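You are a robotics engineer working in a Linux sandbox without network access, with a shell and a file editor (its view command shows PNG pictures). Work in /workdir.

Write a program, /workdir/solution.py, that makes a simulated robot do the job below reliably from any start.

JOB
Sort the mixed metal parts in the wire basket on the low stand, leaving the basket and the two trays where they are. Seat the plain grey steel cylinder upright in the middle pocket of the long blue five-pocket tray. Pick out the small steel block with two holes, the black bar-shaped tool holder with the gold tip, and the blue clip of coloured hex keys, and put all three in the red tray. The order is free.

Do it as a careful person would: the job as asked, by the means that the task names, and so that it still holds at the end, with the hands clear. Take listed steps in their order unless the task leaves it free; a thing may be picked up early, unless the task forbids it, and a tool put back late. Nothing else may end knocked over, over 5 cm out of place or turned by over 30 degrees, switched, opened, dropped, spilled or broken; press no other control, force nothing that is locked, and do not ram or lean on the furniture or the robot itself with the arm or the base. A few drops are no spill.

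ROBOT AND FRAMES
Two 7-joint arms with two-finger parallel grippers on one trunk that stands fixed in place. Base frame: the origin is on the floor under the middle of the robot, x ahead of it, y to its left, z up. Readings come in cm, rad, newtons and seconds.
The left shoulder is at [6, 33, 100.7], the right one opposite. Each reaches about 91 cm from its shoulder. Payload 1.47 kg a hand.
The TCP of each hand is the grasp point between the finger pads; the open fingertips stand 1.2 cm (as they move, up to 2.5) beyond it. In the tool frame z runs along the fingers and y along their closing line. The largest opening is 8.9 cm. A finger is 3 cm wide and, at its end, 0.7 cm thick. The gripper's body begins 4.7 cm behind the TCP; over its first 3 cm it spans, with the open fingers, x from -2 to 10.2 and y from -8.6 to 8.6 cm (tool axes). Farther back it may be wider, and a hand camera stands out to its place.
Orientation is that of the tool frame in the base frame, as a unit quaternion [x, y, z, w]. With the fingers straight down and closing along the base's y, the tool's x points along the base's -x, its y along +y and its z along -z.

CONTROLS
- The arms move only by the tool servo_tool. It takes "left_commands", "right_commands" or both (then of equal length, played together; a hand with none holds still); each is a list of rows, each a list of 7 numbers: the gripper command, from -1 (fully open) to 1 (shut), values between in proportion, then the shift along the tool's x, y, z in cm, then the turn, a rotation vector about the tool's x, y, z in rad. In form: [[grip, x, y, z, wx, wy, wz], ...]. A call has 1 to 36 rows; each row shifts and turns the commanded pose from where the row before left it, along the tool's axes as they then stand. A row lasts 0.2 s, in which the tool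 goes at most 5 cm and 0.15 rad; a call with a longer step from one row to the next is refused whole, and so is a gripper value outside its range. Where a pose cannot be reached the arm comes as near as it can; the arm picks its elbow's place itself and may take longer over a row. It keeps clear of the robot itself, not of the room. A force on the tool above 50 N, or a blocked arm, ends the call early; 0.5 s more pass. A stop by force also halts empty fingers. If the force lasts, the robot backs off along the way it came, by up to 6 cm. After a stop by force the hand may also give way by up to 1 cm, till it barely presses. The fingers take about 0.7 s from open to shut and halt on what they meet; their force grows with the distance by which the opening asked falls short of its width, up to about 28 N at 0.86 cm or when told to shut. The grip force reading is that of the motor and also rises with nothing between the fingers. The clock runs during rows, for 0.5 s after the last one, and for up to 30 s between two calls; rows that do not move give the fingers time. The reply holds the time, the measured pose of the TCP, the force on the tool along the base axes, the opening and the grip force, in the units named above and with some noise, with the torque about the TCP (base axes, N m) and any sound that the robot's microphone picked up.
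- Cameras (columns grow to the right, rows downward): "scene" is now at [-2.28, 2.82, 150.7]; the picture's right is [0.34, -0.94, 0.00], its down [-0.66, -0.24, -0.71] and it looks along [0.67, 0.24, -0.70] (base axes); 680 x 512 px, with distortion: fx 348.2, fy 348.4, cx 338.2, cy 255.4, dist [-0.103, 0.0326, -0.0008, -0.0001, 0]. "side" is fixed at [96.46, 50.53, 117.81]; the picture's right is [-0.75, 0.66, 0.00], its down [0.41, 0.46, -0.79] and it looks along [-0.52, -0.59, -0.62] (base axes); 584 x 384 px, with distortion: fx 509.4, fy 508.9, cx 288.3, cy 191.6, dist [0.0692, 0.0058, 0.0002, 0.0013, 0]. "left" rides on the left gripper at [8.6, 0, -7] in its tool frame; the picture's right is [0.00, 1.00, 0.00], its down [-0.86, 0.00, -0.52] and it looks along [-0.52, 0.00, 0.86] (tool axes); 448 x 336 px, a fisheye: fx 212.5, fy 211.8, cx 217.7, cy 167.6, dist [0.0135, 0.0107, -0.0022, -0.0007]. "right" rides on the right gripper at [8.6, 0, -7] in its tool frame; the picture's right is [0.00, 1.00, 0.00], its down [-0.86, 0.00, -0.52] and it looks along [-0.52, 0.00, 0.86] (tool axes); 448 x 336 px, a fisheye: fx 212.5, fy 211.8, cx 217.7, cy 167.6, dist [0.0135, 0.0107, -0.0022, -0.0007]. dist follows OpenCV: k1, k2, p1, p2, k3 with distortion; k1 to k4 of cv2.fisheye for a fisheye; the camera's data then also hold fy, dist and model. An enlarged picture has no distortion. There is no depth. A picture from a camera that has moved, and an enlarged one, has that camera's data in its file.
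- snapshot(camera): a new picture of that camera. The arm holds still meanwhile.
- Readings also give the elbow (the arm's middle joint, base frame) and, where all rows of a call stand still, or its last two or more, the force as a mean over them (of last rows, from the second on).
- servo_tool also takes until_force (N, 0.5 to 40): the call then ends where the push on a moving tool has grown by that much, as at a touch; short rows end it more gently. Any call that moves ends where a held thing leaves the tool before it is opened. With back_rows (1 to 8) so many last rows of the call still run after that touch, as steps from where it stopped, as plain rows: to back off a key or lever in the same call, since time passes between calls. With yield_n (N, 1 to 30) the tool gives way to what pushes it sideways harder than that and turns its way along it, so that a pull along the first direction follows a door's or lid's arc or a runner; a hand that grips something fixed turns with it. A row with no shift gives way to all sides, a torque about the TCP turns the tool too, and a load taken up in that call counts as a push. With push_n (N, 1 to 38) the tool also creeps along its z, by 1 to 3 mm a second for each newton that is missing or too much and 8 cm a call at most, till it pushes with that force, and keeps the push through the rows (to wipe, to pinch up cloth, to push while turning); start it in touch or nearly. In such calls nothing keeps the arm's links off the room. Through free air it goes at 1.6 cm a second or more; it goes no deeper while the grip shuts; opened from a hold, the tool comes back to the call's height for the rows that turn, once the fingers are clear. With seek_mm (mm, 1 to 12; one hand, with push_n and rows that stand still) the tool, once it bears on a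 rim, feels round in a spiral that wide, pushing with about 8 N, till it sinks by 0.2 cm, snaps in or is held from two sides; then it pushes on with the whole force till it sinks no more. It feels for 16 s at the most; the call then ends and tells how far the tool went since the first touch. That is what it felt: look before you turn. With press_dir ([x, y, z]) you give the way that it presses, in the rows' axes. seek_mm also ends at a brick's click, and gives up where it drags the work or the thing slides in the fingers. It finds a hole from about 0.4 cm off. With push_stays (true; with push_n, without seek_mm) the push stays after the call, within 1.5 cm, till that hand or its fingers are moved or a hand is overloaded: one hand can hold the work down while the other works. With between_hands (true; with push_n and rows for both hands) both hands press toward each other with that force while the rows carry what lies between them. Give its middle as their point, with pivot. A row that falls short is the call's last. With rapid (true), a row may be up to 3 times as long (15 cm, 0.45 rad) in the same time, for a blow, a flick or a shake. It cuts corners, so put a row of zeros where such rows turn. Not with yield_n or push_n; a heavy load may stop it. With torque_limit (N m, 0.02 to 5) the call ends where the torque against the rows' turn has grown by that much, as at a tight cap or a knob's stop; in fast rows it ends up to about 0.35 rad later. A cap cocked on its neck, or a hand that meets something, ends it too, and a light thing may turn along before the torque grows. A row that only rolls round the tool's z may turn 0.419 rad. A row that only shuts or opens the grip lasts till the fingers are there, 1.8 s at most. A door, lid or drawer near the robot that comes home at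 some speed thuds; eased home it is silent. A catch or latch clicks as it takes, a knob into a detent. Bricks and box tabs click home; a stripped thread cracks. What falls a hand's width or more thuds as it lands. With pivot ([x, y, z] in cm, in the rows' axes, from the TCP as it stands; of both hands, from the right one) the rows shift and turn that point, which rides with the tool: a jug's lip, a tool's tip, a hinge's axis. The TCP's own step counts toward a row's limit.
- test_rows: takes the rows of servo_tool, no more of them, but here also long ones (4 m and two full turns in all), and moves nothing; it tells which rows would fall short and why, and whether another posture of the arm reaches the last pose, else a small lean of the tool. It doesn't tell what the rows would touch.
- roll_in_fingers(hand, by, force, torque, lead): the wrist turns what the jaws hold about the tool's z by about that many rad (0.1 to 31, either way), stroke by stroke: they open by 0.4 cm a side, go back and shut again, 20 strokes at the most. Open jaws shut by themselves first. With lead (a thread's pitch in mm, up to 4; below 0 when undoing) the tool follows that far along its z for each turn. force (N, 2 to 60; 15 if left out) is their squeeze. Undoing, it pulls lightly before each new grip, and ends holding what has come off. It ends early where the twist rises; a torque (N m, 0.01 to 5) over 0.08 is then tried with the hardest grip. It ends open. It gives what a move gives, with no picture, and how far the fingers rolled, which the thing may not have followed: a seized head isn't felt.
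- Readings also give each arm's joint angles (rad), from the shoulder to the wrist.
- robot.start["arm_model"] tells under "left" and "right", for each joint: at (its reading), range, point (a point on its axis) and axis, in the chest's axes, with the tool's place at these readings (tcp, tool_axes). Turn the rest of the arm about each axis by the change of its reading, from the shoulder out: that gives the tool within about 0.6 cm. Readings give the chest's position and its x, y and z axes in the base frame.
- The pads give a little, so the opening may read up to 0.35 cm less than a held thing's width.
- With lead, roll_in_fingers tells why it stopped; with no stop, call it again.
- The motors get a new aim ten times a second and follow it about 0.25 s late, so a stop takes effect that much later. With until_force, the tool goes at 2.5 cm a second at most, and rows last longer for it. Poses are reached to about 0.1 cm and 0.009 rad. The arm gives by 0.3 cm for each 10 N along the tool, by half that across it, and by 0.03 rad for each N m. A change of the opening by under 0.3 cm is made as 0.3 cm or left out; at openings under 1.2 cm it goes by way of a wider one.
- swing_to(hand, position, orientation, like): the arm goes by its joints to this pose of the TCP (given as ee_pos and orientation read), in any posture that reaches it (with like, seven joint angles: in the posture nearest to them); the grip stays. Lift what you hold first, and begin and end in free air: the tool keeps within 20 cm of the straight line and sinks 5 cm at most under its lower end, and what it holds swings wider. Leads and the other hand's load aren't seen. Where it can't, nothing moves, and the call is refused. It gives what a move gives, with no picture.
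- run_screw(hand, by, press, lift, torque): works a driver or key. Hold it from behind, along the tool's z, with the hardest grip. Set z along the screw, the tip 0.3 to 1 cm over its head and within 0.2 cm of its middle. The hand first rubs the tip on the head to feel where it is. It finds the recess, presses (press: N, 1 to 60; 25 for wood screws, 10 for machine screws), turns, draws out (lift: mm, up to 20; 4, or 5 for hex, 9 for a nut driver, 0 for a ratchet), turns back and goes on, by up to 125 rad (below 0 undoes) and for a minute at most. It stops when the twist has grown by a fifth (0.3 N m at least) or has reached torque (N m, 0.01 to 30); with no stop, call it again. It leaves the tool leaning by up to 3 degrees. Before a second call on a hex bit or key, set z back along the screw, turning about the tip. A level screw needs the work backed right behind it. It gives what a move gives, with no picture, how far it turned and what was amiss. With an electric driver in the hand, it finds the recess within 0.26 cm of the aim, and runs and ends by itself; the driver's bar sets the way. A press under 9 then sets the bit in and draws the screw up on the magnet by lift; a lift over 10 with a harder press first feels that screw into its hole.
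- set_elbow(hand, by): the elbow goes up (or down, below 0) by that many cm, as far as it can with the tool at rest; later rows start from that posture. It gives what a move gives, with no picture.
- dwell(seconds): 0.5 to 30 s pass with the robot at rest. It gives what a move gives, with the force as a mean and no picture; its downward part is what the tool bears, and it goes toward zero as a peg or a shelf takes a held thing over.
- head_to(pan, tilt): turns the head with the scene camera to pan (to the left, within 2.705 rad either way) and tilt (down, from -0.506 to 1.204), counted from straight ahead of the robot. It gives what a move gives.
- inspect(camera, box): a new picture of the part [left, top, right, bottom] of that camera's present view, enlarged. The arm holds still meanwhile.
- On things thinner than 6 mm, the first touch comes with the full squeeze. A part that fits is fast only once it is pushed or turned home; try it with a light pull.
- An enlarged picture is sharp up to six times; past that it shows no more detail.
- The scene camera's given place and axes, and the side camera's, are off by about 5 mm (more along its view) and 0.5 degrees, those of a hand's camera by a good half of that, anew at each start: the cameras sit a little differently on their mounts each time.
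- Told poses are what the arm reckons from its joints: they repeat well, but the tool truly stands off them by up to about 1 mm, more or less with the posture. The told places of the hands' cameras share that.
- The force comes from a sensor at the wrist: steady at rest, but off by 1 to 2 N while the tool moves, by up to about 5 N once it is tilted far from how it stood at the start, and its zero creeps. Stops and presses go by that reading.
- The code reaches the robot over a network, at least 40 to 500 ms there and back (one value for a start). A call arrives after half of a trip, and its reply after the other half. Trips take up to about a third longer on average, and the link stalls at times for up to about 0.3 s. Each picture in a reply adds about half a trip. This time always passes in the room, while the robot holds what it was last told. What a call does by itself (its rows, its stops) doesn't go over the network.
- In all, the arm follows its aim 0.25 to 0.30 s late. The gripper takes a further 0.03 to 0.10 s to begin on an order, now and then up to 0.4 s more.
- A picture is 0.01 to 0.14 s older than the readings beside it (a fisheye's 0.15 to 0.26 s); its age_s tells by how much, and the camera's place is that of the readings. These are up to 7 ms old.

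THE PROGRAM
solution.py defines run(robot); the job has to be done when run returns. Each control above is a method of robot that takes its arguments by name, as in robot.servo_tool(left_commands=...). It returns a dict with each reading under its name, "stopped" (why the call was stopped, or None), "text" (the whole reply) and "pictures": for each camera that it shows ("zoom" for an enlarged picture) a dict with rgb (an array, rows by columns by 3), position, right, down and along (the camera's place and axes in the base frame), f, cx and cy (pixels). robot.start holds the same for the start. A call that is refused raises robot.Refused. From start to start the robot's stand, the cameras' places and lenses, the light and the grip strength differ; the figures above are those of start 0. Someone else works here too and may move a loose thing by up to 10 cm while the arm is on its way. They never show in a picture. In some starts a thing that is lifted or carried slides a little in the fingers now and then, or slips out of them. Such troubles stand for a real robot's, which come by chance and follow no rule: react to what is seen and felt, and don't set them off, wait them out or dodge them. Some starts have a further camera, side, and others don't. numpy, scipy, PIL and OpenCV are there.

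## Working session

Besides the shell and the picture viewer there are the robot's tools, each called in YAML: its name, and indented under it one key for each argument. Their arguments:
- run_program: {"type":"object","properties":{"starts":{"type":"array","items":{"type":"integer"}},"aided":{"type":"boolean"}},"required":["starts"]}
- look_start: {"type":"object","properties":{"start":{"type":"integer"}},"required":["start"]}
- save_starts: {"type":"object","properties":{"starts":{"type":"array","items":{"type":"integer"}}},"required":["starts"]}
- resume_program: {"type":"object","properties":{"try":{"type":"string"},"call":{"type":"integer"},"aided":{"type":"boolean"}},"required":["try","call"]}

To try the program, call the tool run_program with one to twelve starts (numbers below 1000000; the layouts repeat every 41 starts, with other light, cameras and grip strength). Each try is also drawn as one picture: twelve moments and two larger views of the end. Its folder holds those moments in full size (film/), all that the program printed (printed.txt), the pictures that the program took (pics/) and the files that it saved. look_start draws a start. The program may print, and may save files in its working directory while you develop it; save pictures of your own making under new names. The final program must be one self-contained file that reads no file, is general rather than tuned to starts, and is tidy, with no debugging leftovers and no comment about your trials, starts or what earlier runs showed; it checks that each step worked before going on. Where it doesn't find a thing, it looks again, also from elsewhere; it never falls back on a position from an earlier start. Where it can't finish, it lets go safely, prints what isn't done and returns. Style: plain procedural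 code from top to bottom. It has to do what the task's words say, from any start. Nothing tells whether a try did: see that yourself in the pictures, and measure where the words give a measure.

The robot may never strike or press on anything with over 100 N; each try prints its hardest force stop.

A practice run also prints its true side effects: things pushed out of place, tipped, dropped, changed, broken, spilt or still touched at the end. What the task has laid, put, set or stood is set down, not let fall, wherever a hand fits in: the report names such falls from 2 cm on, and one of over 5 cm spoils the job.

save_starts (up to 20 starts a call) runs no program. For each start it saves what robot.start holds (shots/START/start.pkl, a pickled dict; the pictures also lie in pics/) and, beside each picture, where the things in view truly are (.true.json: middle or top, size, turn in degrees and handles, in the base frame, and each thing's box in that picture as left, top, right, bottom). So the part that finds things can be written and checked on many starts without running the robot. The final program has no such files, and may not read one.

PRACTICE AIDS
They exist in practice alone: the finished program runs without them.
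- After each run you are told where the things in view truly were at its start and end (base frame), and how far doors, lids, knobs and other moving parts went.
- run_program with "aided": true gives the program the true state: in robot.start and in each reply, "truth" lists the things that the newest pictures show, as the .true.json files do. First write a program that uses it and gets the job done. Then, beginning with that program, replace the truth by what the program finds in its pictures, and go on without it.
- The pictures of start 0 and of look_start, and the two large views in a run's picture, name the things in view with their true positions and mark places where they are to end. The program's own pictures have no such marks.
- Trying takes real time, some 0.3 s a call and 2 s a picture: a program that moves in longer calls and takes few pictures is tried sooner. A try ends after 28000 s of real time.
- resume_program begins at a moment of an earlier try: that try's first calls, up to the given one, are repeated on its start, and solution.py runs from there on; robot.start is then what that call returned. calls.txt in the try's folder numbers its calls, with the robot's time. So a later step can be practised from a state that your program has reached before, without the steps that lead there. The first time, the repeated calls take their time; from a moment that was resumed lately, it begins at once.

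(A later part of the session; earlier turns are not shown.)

View /workdir/tmp/m.png

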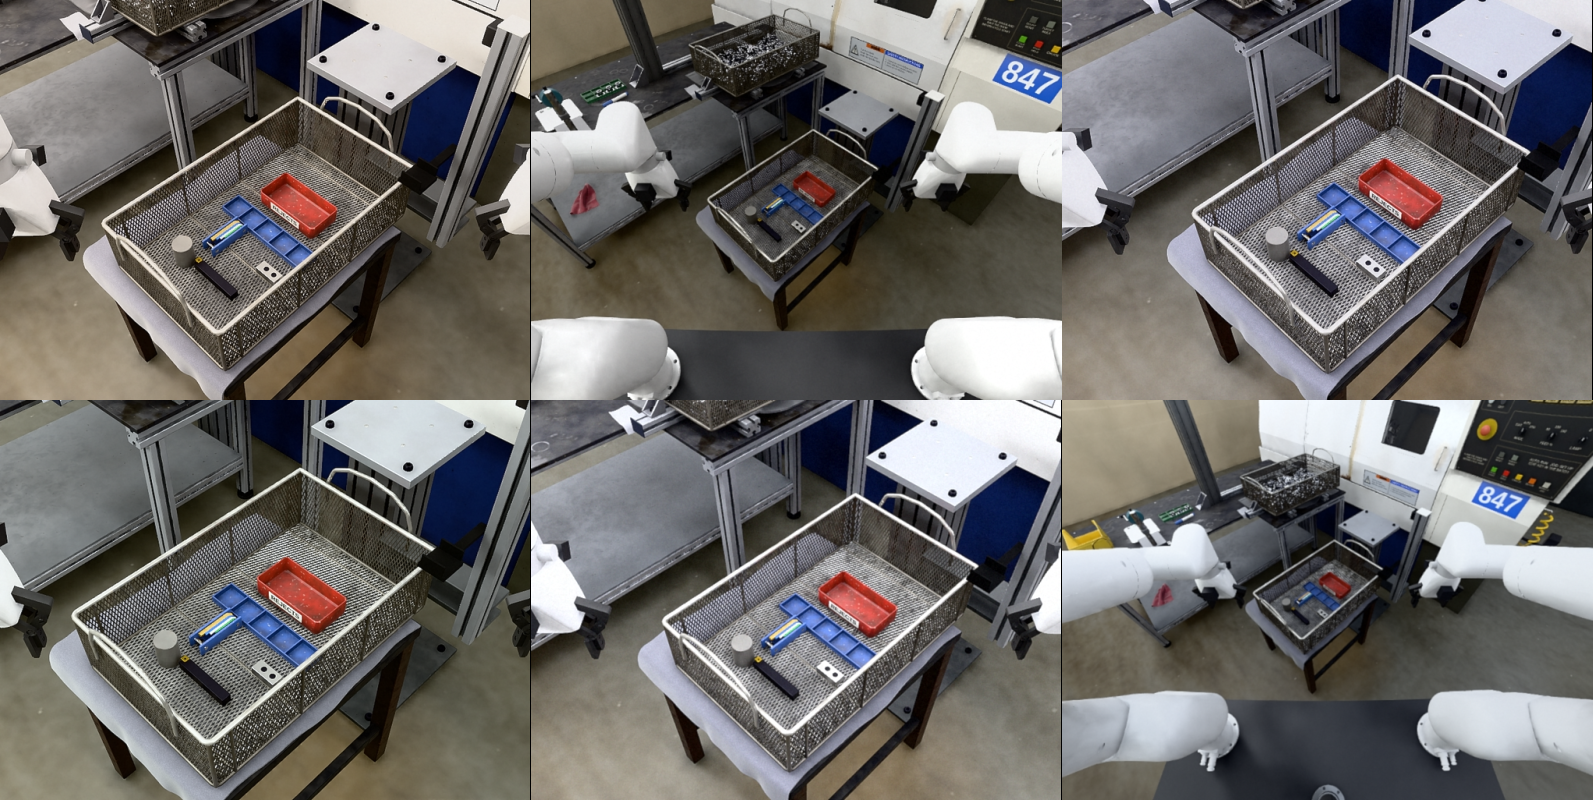

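View /workdir/tmp/m2.png

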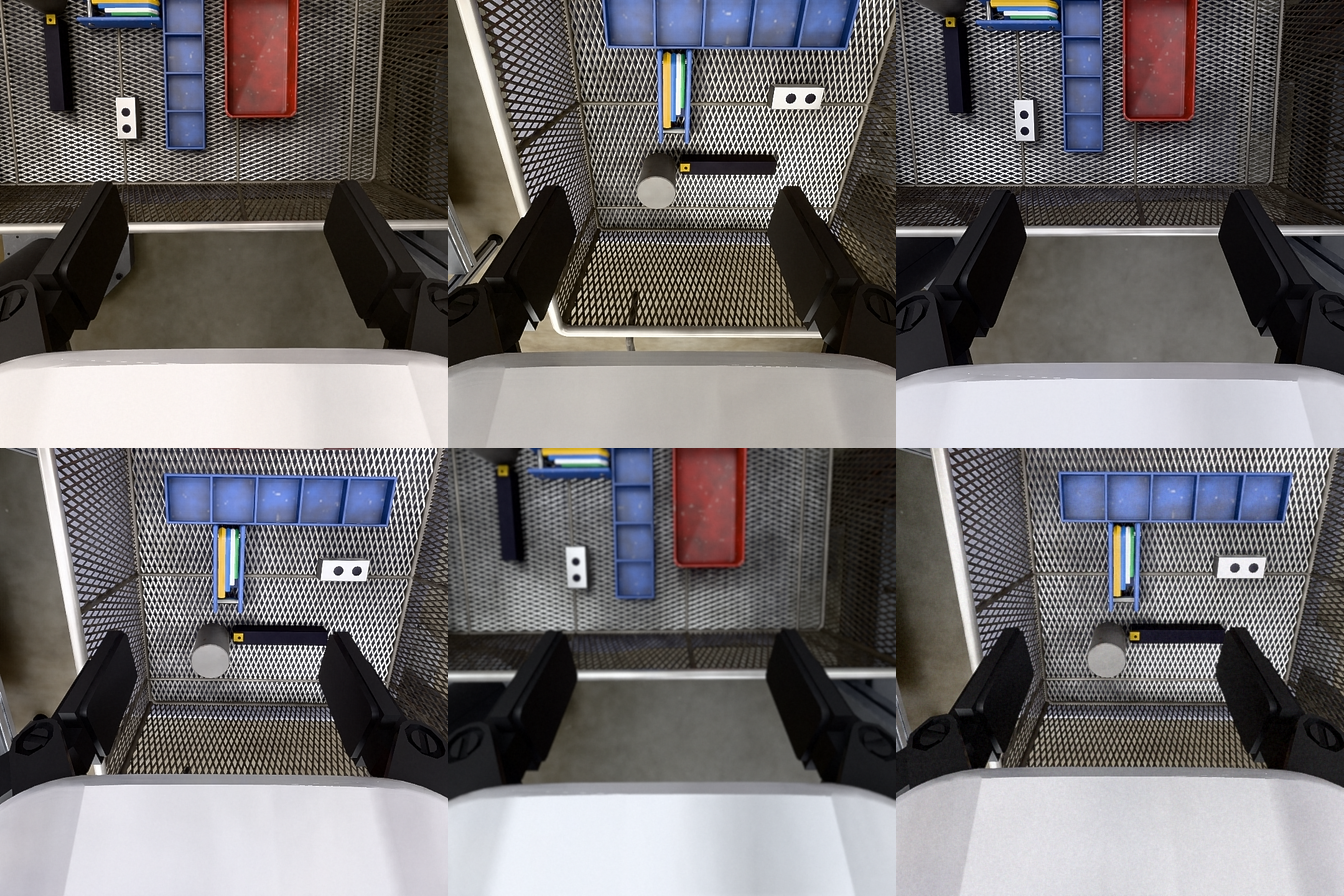

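```bash
cd /workdir; ls; ls src dev runs; wc -l src/* dev/*.py; cat src/a_head.py src/b_geom.py
```

```text
dev
pics
runs
shots
solution.py
src
start0
tmp
dev:
build_aided.sh
common.py
e1.py
e2.py
e3.py
e4.py
e5.py
e6.py
e7.py
exp.py
fk.py
grid.py
logs.py
mont.py
offline.py
stub.py
summ.py
tri.py

runs:
003_start2
004_start2
005_start2
006_start0
007_start0
008_start0
009_start2
010_start2
011_start2
012_start2
012_start3
012_start4
012_start5
013_start3
014_start3
015_start10
015_start11
015_start13
015_start14
015_start6
015_start7
015_start8
015_start9

src:
a_head.py
b_geom.py
d_plan.py
e_move.py
g_task.py
   56 src/a_head.py
  269 src/b_geom.py
  256 src/d_plan.py
  143 src/e_move.py
  182 src/g_task.py
   54 dev/common.py
   38 dev/e1.py
   35 dev/e2.py
   80 dev/e3.py
   44 dev/e4.py
   57 dev/e5.py
   25 dev/e6.py
   15 dev/e7.py
   31 dev/exp.py
   10 dev/fk.py
   20 dev/grid.py
    9 dev/logs.py
   10 dev/mont.py
   37 dev/offline.py
  102 dev/stub.py
   13 dev/summ.py
   32 dev/tri.py
 1518 total
"""Sort the parts in the wire basket: the cylinder into the middle pocket, the rest into the red tray.

Lengths are in cm and angles in rad. A pose is a 4 x 4 matrix in the base frame. Each thing's own
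frame sits in its middle, with x along its length and z up when it lies or stands as usual.
"""
from itertools import product
from types import SimpleNamespace

import cv2
import numpy as np
from scipy.spatial.transform import Rotation

# ---------------------------------------------------------------- what is known about the things

SIZE = {
    "keys": np.array([10.5, 3.6, 2.8]),
    "block": np.array([5.6, 2.6, 1.8]),
    "holder": np.array([12.0, 2.0, 2.0]),
    "cylinder": np.array([4.5, 4.5, 6.0]),
    "red": np.array([17.0, 9.0, 4.0]),
    "blue": np.array([25.6, 5.4, 1.6]),
}
WEIGHT = {"keys": 1.6, "block": 2.0, "holder": 3.7, "cylinder": 7.3}
WORDS = {"keys": "hex key clip", "block": "steel block", "holder": "tool holder",
         "cylinder": "steel cylinder", "red": "red tray", "blue": "pocket tray"}
PARTS = ("keys", "block", "holder", "cylinder")
WALL = 0.3                            # walls of both trays, and the red tray's floor
POCKET_FLOOR = 0.4
RIM = np.array([27.8, 17.5, 14.4])    # the basket's rim: half length, half width, height
RIM_RADIUS = 0.45
TRAY_SIDE = {"keys": 1, "block": -1}  # the red tray's wall that a part lies against

# ---------------------------------------------------------------- and about the robot

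SHOULDER = {"left": np.array([6.0, 33.0, 100.7]), "right": np.array([6.0, -33.0, 100.7])}
UPPER_ARM, FOREARM = 29.76, 35.11     # shoulder to elbow, and elbow to wrist joint
FOREARM_KINK = 0.223                  # between the latter line and the forearm's axis
WRIST_BACK, WRIST_ASIDE = 24.67, 7.6  # the wrist joint behind the TCP and off the tool's axis
WRIST_RADIUS = 3.9
FULL_OPENING = 8.9
PAD_HALF, FINGER = 1.55, 1.4           # half a pad's width, and a finger's thickness
TILTS = np.radians([-20, -10, 0, 8, 15, 19, 23, 27, 31, 35])
HOVER = 4.4                           # the height over a grasp from which the hand takes a last look
RISES = (0.0, HOVER / 2, HOVER)
RELEASE = 0.5                         # how much the fingers open to let go
TOUCH, BUMP = 2.0, 4.0                # the forces (N) that end a careful move and a low travel
PARK_HEIGHT = 92.0
GATE_HEIGHT = 22.0                    # over the basket's floor, where the elbow may swing
ELBOW_UP = [0.0, -0.3, 0.0, 2.4, 0.0, 0.8, 0.0]
CORNERS = np.array(list(product((-1.0, 1.0), repeat=3)))
UP = np.array([0.0, 0.0, 1.0])


class Trouble(Exception):
    """A step did not work; the job looks again and starts that step anew."""


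# ---------------------------------------------------------------- poses


def shift(x=0.0, y=0.0, z=0.0):
    pose = np.eye(4)
    pose[:3, 3] = x, y, z
    return pose


def turn(x=0.0, y=0.0, z=0.0):
    pose = np.eye(4)
    pose[:3, :3] = Rotation.from_rotvec([x, y, z]).as_matrix()
    return pose


def nudged(pose, step):
    """The pose shifted by step[:3] and turned about its own middle by step[3:], in base axes."""
    result = turn(*step[3:6]) @ pose
    result[:3, 3] = pose[:3, 3] + step[:3]
    return result


def raised(poses, height):
    return shift(z=height) @ poses


def carried(pose, points):
    return np.asarray(points) @ pose[:3, :3].T + pose[:3, 3]


def heading(pose):
    return np.arctan2(pose[1, 0], pose[0, 0])


def lean(tilt):
    """The tool with its camera ahead and its fingers down, leaning forward by tilt."""
    return turn(y=-tilt) @ turn(x=np.pi)


def difference(start, end):
    """The shift and the rotation vector, in base axes, that lead from one pose to another."""
    return np.r_[end[:3, 3] - start[:3, 3], Rotation.from_matrix(end[:3, :3] @ start[:3, :3].T).as_rotvec()]


def between(start, end, step, swing):
    """Poses on the straight way to end, at most step cm and swing rad apart."""
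    way = difference(start, end)
    count = int(max(1, np.ceil(np.linalg.norm(way[:3]) / step), np.ceil(np.linalg.norm(way[3:]) / swing)))
    return [nudged(start, way * (i + 1) / count) for i in range(count)]


def half_height(name, pose):
    """How far a thing in this pose reaches below its middle."""
    if name == "cylinder":
        return SIZE[name][2] / 2 * abs(pose[2, 2]) + SIZE[name][0] / 2 * np.hypot(pose[2, 0], pose[2, 1])
    return np.abs(pose[2, :3]) @ SIZE[name] / 2


def lying_frames(name, pose):
    """The thing's frame renamed so that z is its most upward axis, with the sizes along the new axes.

    There is one for each way that x can point; the fingers close along y.
    """
    if name == "cylinder":
        axis = pose[:3, 2] * np.sign(pose[2, 2] + 1e-9)
        frame = pose.copy()
        if axis[2] > 0.7:
            across = np.cross(axis, [1.0, 0.0, 0.0])
            across /= np.linalg.norm(across)
            frame[:3, :3] = np.column_stack([np.cross(across, axis), across, axis])
            return [(frame @ turn(z=angle), SIZE[name]) for angle in np.radians(range(0, 360, 15))]
        across = np.cross(UP, axis) / np.linalg.norm(axis[:2])
        frame[:3, :3] = np.column_stack([axis, across, np.cross(axis, across)])
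        return [(frame @ turn(z=angle), SIZE[name][::-1]) for angle in (0, np.pi)]
    top = np.argmax(np.abs(pose[2, :3]))
    frames = []
    for first, sign in product([k for k in range(3) if k != top], (1, -1)):
        x, z = pose[:3, first] * sign, pose[:3, top] * np.sign(pose[2, top])
        frame = pose.copy()
        frame[:3, :3] = np.column_stack([x, np.cross(z, x), z])
        frames.append((frame, SIZE[name][[first, 3 - first - top, top]]))
    return frames


# ---------------------------------------------------------------- shapes as boxes, and gaps between them


def spans(*limits):
    """Middles and half sizes of boxes given as (x0, x1, y0, y1, z0, z1)."""
    limits = np.array(limits, float).reshape(-1, 3, 2)
    return limits.mean(2), np.abs(limits[:, :, 1] - limits[:, :, 0]) / 2


def fingertip(width):
    """How far the fingertips stand beyond the TCP; they swing back as they open."""
    return np.sqrt(5.47 ** 2 - (width / 2 - 0.75) ** 2) - 2.9


def hand_shape(width):
    tip, inner = fingertip(width), width / 2
    knuckle = np.interp(width, [0, 3.3, 5.6, 8.9], [5.3, 6.7, 7.7, 8.6])
    limits = []
    for s in (1, -1):
        limits += [(-PAD_HALF, PAD_HALF, s * inner, s * (inner + 0.7), tip - 4.1, tip),
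                   (-0.85, 0.85, s * (inner + 0.7), s * (inner + 1.4), tip - 4.1, tip - 0.75),
                   (-1.4, 1.4, s * (inner + 0.3), s * (inner + 1.9), tip - 6.5, tip - 4.0),
                   (-1.0, 1.0, s * (inner + 1.5), s * (inner + 3.2), tip - 7.0, tip - 4.8),
                   (-0.7, 0.7, s * (inner + 3.0), s * knuckle, tip - 11.0, tip - 5.8)]
    limits += [(-2.9, 2.9, -5.2, 5.2, -8, -4.7), (-3.35, 3.35, -5.2, 5.2, -12, -8),
               (-3.8, 3.8, -5.2, 5.2, -15.5, -12), (-3.8, 3.8, -5.4, 3.8, -21.5, -15.5),
               (-5.7, -3.3, -2.2, 2.2, -12, -8),
               (7.4, 10.9, -1.5, 1.5, -10.0, -6.7), (3.3, 8.0, -0.6, 0.6, -12.8, -9)]
    return spans(*limits)


def thing_boxes(name, pose):
    """A thing as a list of (pose, half size)."""
    half = SIZE[name] / 2
    if name == "cylinder":
        return [(pose @ turn(z=k * np.pi / 4), half * [1, np.tan(np.pi / 8), 1]) for k in range(4)]
    if name != "red":
        return [(pose, half)]
    x, y, z = half
    middles, halves = spans((-x, x, -y, y, -z, WALL - z), (-x, x, y - WALL, y, -z, z), (-x, x, -y, WALL - y, -z, z),
                            (x - WALL, x, -y, y, -z, z), (-x, WALL - x, -y, y, -z, z))
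    return [(pose @ shift(*middle), size) for middle, size in zip(middles, halves)]


def basket_boxes(basket):
    """The basket's four walls, its handles, and the room taken by the bracket beside it."""
    x, y, z = RIM
    r = RIM_RADIUS
    limits = [(14, x + 10, -y - 9, -y - 3.6, z + 6.5, z + 12)]
    for s in (1, -1):
        limits += [(-x, x, s * (y - r), s * (y + r), 0, z + r - 0.15), (s * (x - r), s * (x + r), -y, y, 0, z + r),
                   (s * x, s * (x + 1.7), -12, 12, z, z + 6.8)]
    return [(basket @ shift(*middle), size) for middle, size in zip(*spans(*limits))]


def surroundings(job, without=(), room=0.15):
    """Everything that hand and load must keep off, each box with the room to be left around it."""
    boxes = [(job.basket @ shift(z=-5), np.array([RIM[0], RIM[1], 5.0]), 0.2)]
    boxes += [(*box, 0.5) for box in basket_boxes(job.basket)]
    for name, pose in job.poses.items():
        if name not in without:
            boxes += [(*box, room) for box in thing_boxes(name, pose)]
    return boxes


def gaps(poses, shape, boxes):
    """For each pose of a shape, its least spare distance from the boxes (separating axes)."""
    poses = np.asarray(poses, np.float32).reshape(-1, 4, 4)
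    middles, halves = (np.asarray(part, np.float32).reshape(-1, 3) for part in shape)
    least = np.full(len(poses), 9.0, np.float32)
    own_axes = np.broadcast_to(np.eye(3, dtype=np.float32), (len(poses), 3, 3))
    for pose, half, room in boxes:
        axes = pose[:3, :3].T.astype(np.float32) @ poses[:, :3, :3]
        offset = (pose[:3, 3].astype(np.float32) - poses[:, None, :3, 3]) @ poses[:, :3, :3]
        mixed = np.cross(own_axes[:, :, None], axes[:, None]).reshape(-1, 9, 3)
        length = np.linalg.norm(mixed, axis=2, keepdims=True)
        lines = np.concatenate([own_axes, axes, np.where(length > 0.02, mixed / (length + 1e-9), axes[:, :1])], 1)
        extent = np.abs(lines @ axes.transpose(0, 2, 1)) @ half.astype(np.float32)
        apart = np.abs(lines @ offset.transpose(0, 2, 1) - lines @ middles.T) - np.abs(lines) @ halves.T
        least = np.minimum(least, (apart - extent[:, :, None]).max(1).min(1) - room)
    return least


def thing_gaps(name, poses, boxes):
    return np.min([gaps(poses @ pose, (np.zeros(3), half), boxes) for pose, half in thing_boxes(name, np.eye(4))], 0)


def unit(vectors):
    return vectors / (np.linalg.norm(vectors, axis=-1, keepdims=True) + 1e-9)


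def spare_reach(hand, tools):
    """The reach left at each tool pose; below zero also where the wrist would twist or lean too far."""
    tools = np.reshape(tools, (-1, 4, 4))
    back = SHOULDER[hand] - tools[:, :3, 3] + WRIST_BACK * tools[:, :3, 2]
    along = np.sum(back * tools[:, :3, 2], 1)
    aside = np.linalg.norm(back - along[:, None] * tools[:, :3, 2], axis=1)
    spare = UPPER_ARM + FOREARM - 0.25 - np.hypot(along, aside - WRIST_ASIDE)
    facing = np.sum(unit(tools[:, :2, 3] - SHOULDER[hand][:2]) * tools[:, :2, 0], 1)
    return np.where((facing > -0.55) & (tools[:, 2, 2] < -0.7), spare, -9.0)


def wrist_gaps(job, tools, joint, hinge, forearm):
    """The spare room between the wrist, taken as a few balls, and what stands up around the basket."""
    behind = tools[:, :3, 3] - WRIST_BACK * tools[:, :3, 2]
    balls = np.stack([behind + 4.2 * tools[:, :3, 2], behind - 1.6 * tools[:, :3, 2], joint + 3 * hinge, joint - hinge,
                      joint - 5 * hinge, joint - 4 * hinge + 6 * forearm, joint + 12 * forearm], 1)
    outside = [np.abs(carried(np.linalg.inv(pose), balls)) - half for pose, half in basket_boxes(job.basket)]
    return np.linalg.norm(np.maximum(outside, 0), axis=3).min((0, 2)) - WRIST_RADIUS - 0.5


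def wrist_posture(hand, tools, swivel):
    """The wrist's joint, its hinge and the forearm's direction, with the elbow turned so far from straight up."""
    z = tools[:, :3, 2]
    joint = behind = tools[:, :3, 3] - WRIST_BACK * z
    for _ in range(4):
        back = SHOULDER[hand] - joint
        length = np.linalg.norm(back, axis=1, keepdims=True)
        bend = np.arccos(np.minimum((FOREARM ** 2 + length ** 2 - UPPER_ARM ** 2) / (2 * FOREARM * length), 1))
        left = unit(np.cross(back, UP))
        elbow = np.cross(left, back / length) * np.cos(swivel) + left * np.sin(swivel)
        forearm = back / length * np.cos(bend + FOREARM_KINK) + elbow * np.sin(bend + FOREARM_KINK)
        hinge = unit(np.cross(z, forearm))
        joint = behind + WRIST_ASIDE * np.cross(hinge, z)
    return joint, hinge, forearm


def hand_gaps(job, hand, tools, width, boxes):
    """The spare room of the hand among the boxes, and of the wrist in the better of two postures."""
    tools = np.reshape(tools, (-1, 4, 4))
    wrist = np.maximum(*[wrist_gaps(job, tools, *wrist_posture(hand, tools, swivel)) for swivel in (0.0, 0.3)])
    return np.minimum(gaps(tools, hand_shape(width), boxes), wrist - 0.3)


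# ---------------------------------------------------------------- the arm's joints


def arm_pose(job, hand, joints):
    """The tool's pose at these joint angles, the joints' points and axes, and how the joints move the tool."""
    model = job.robot.start["arm_model"][hand]
    points, axes = np.array([*model["point"], model["tcp"]]), np.array([*model["axis"], *model["tool_axes"]])
    for i, change in enumerate(joints - model["at"]):
        rotation = cv2.Rodrigues(axes[i] * change)[0]
        points[i + 1:] = (points[i + 1:] - points[i]) @ rotation.T + points[i]
        axes[i + 1:] = axes[i + 1:] @ rotation.T
    points += job.robot.start["chest position"]
    tool = shift(*points[7])
    tool[:3, :3] = axes[7:].T
    return tool, points, axes, np.r_[np.cross(axes[:7], points[7] - points[:7]).T, axes[:7].T]


def joints_at(job, hand, joints, goal):
    """The joint angles at a pose near by: the arm gets there with the least turn of its joints."""
    for _ in range(2):
        tool, _, _, slopes = arm_pose(job, hand, joints)
        damping = np.diag([0.3] * 3 + [3e-5] * 3)
        joints = joints + slopes.T @ np.linalg.solve(slopes @ slopes.T + damping, difference(tool, goal))
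    return joints


def arm_room(job, hand, joints, way):
    """The least spare room of the wrist as the arm goes through the poses of the way from these joint angles."""
    states = []
    for before, after in zip(way, way[1:]):
        for pose in between(before, after, 2.0, 0.1):
            joints = joints_at(job, hand, joints, pose)
            _, points, axes, _ = arm_pose(job, hand, joints)
            states.append((pose, points[5], axes[5], -axes[4]))
    return wrist_gaps(job, *map(np.array, zip(*states))).min()


def postures(job, hand, joints):
    """Other joint angles for the same pose of the tool, with the elbow swung ever farther to either side."""
    tool = arm_pose(job, hand, joints)[0]
    found = []
    for sign in (1, -1):
        swung, direction = joints, sign * np.eye(7)[2]
        for count in range(1, 31):
            free = np.linalg.svd(arm_pose(job, hand, swung)[3])[2][-1]
            direction = free * np.sign(free @ direction)
            swung = joints_at(job, hand, swung + 0.1 * direction, tool)
            if count % 3 == 0 and abs(swung[2]) < 0.9 and np.abs(swung[[4, 6]]).max() < 2.6:
                found.append(swung)
    return found
```

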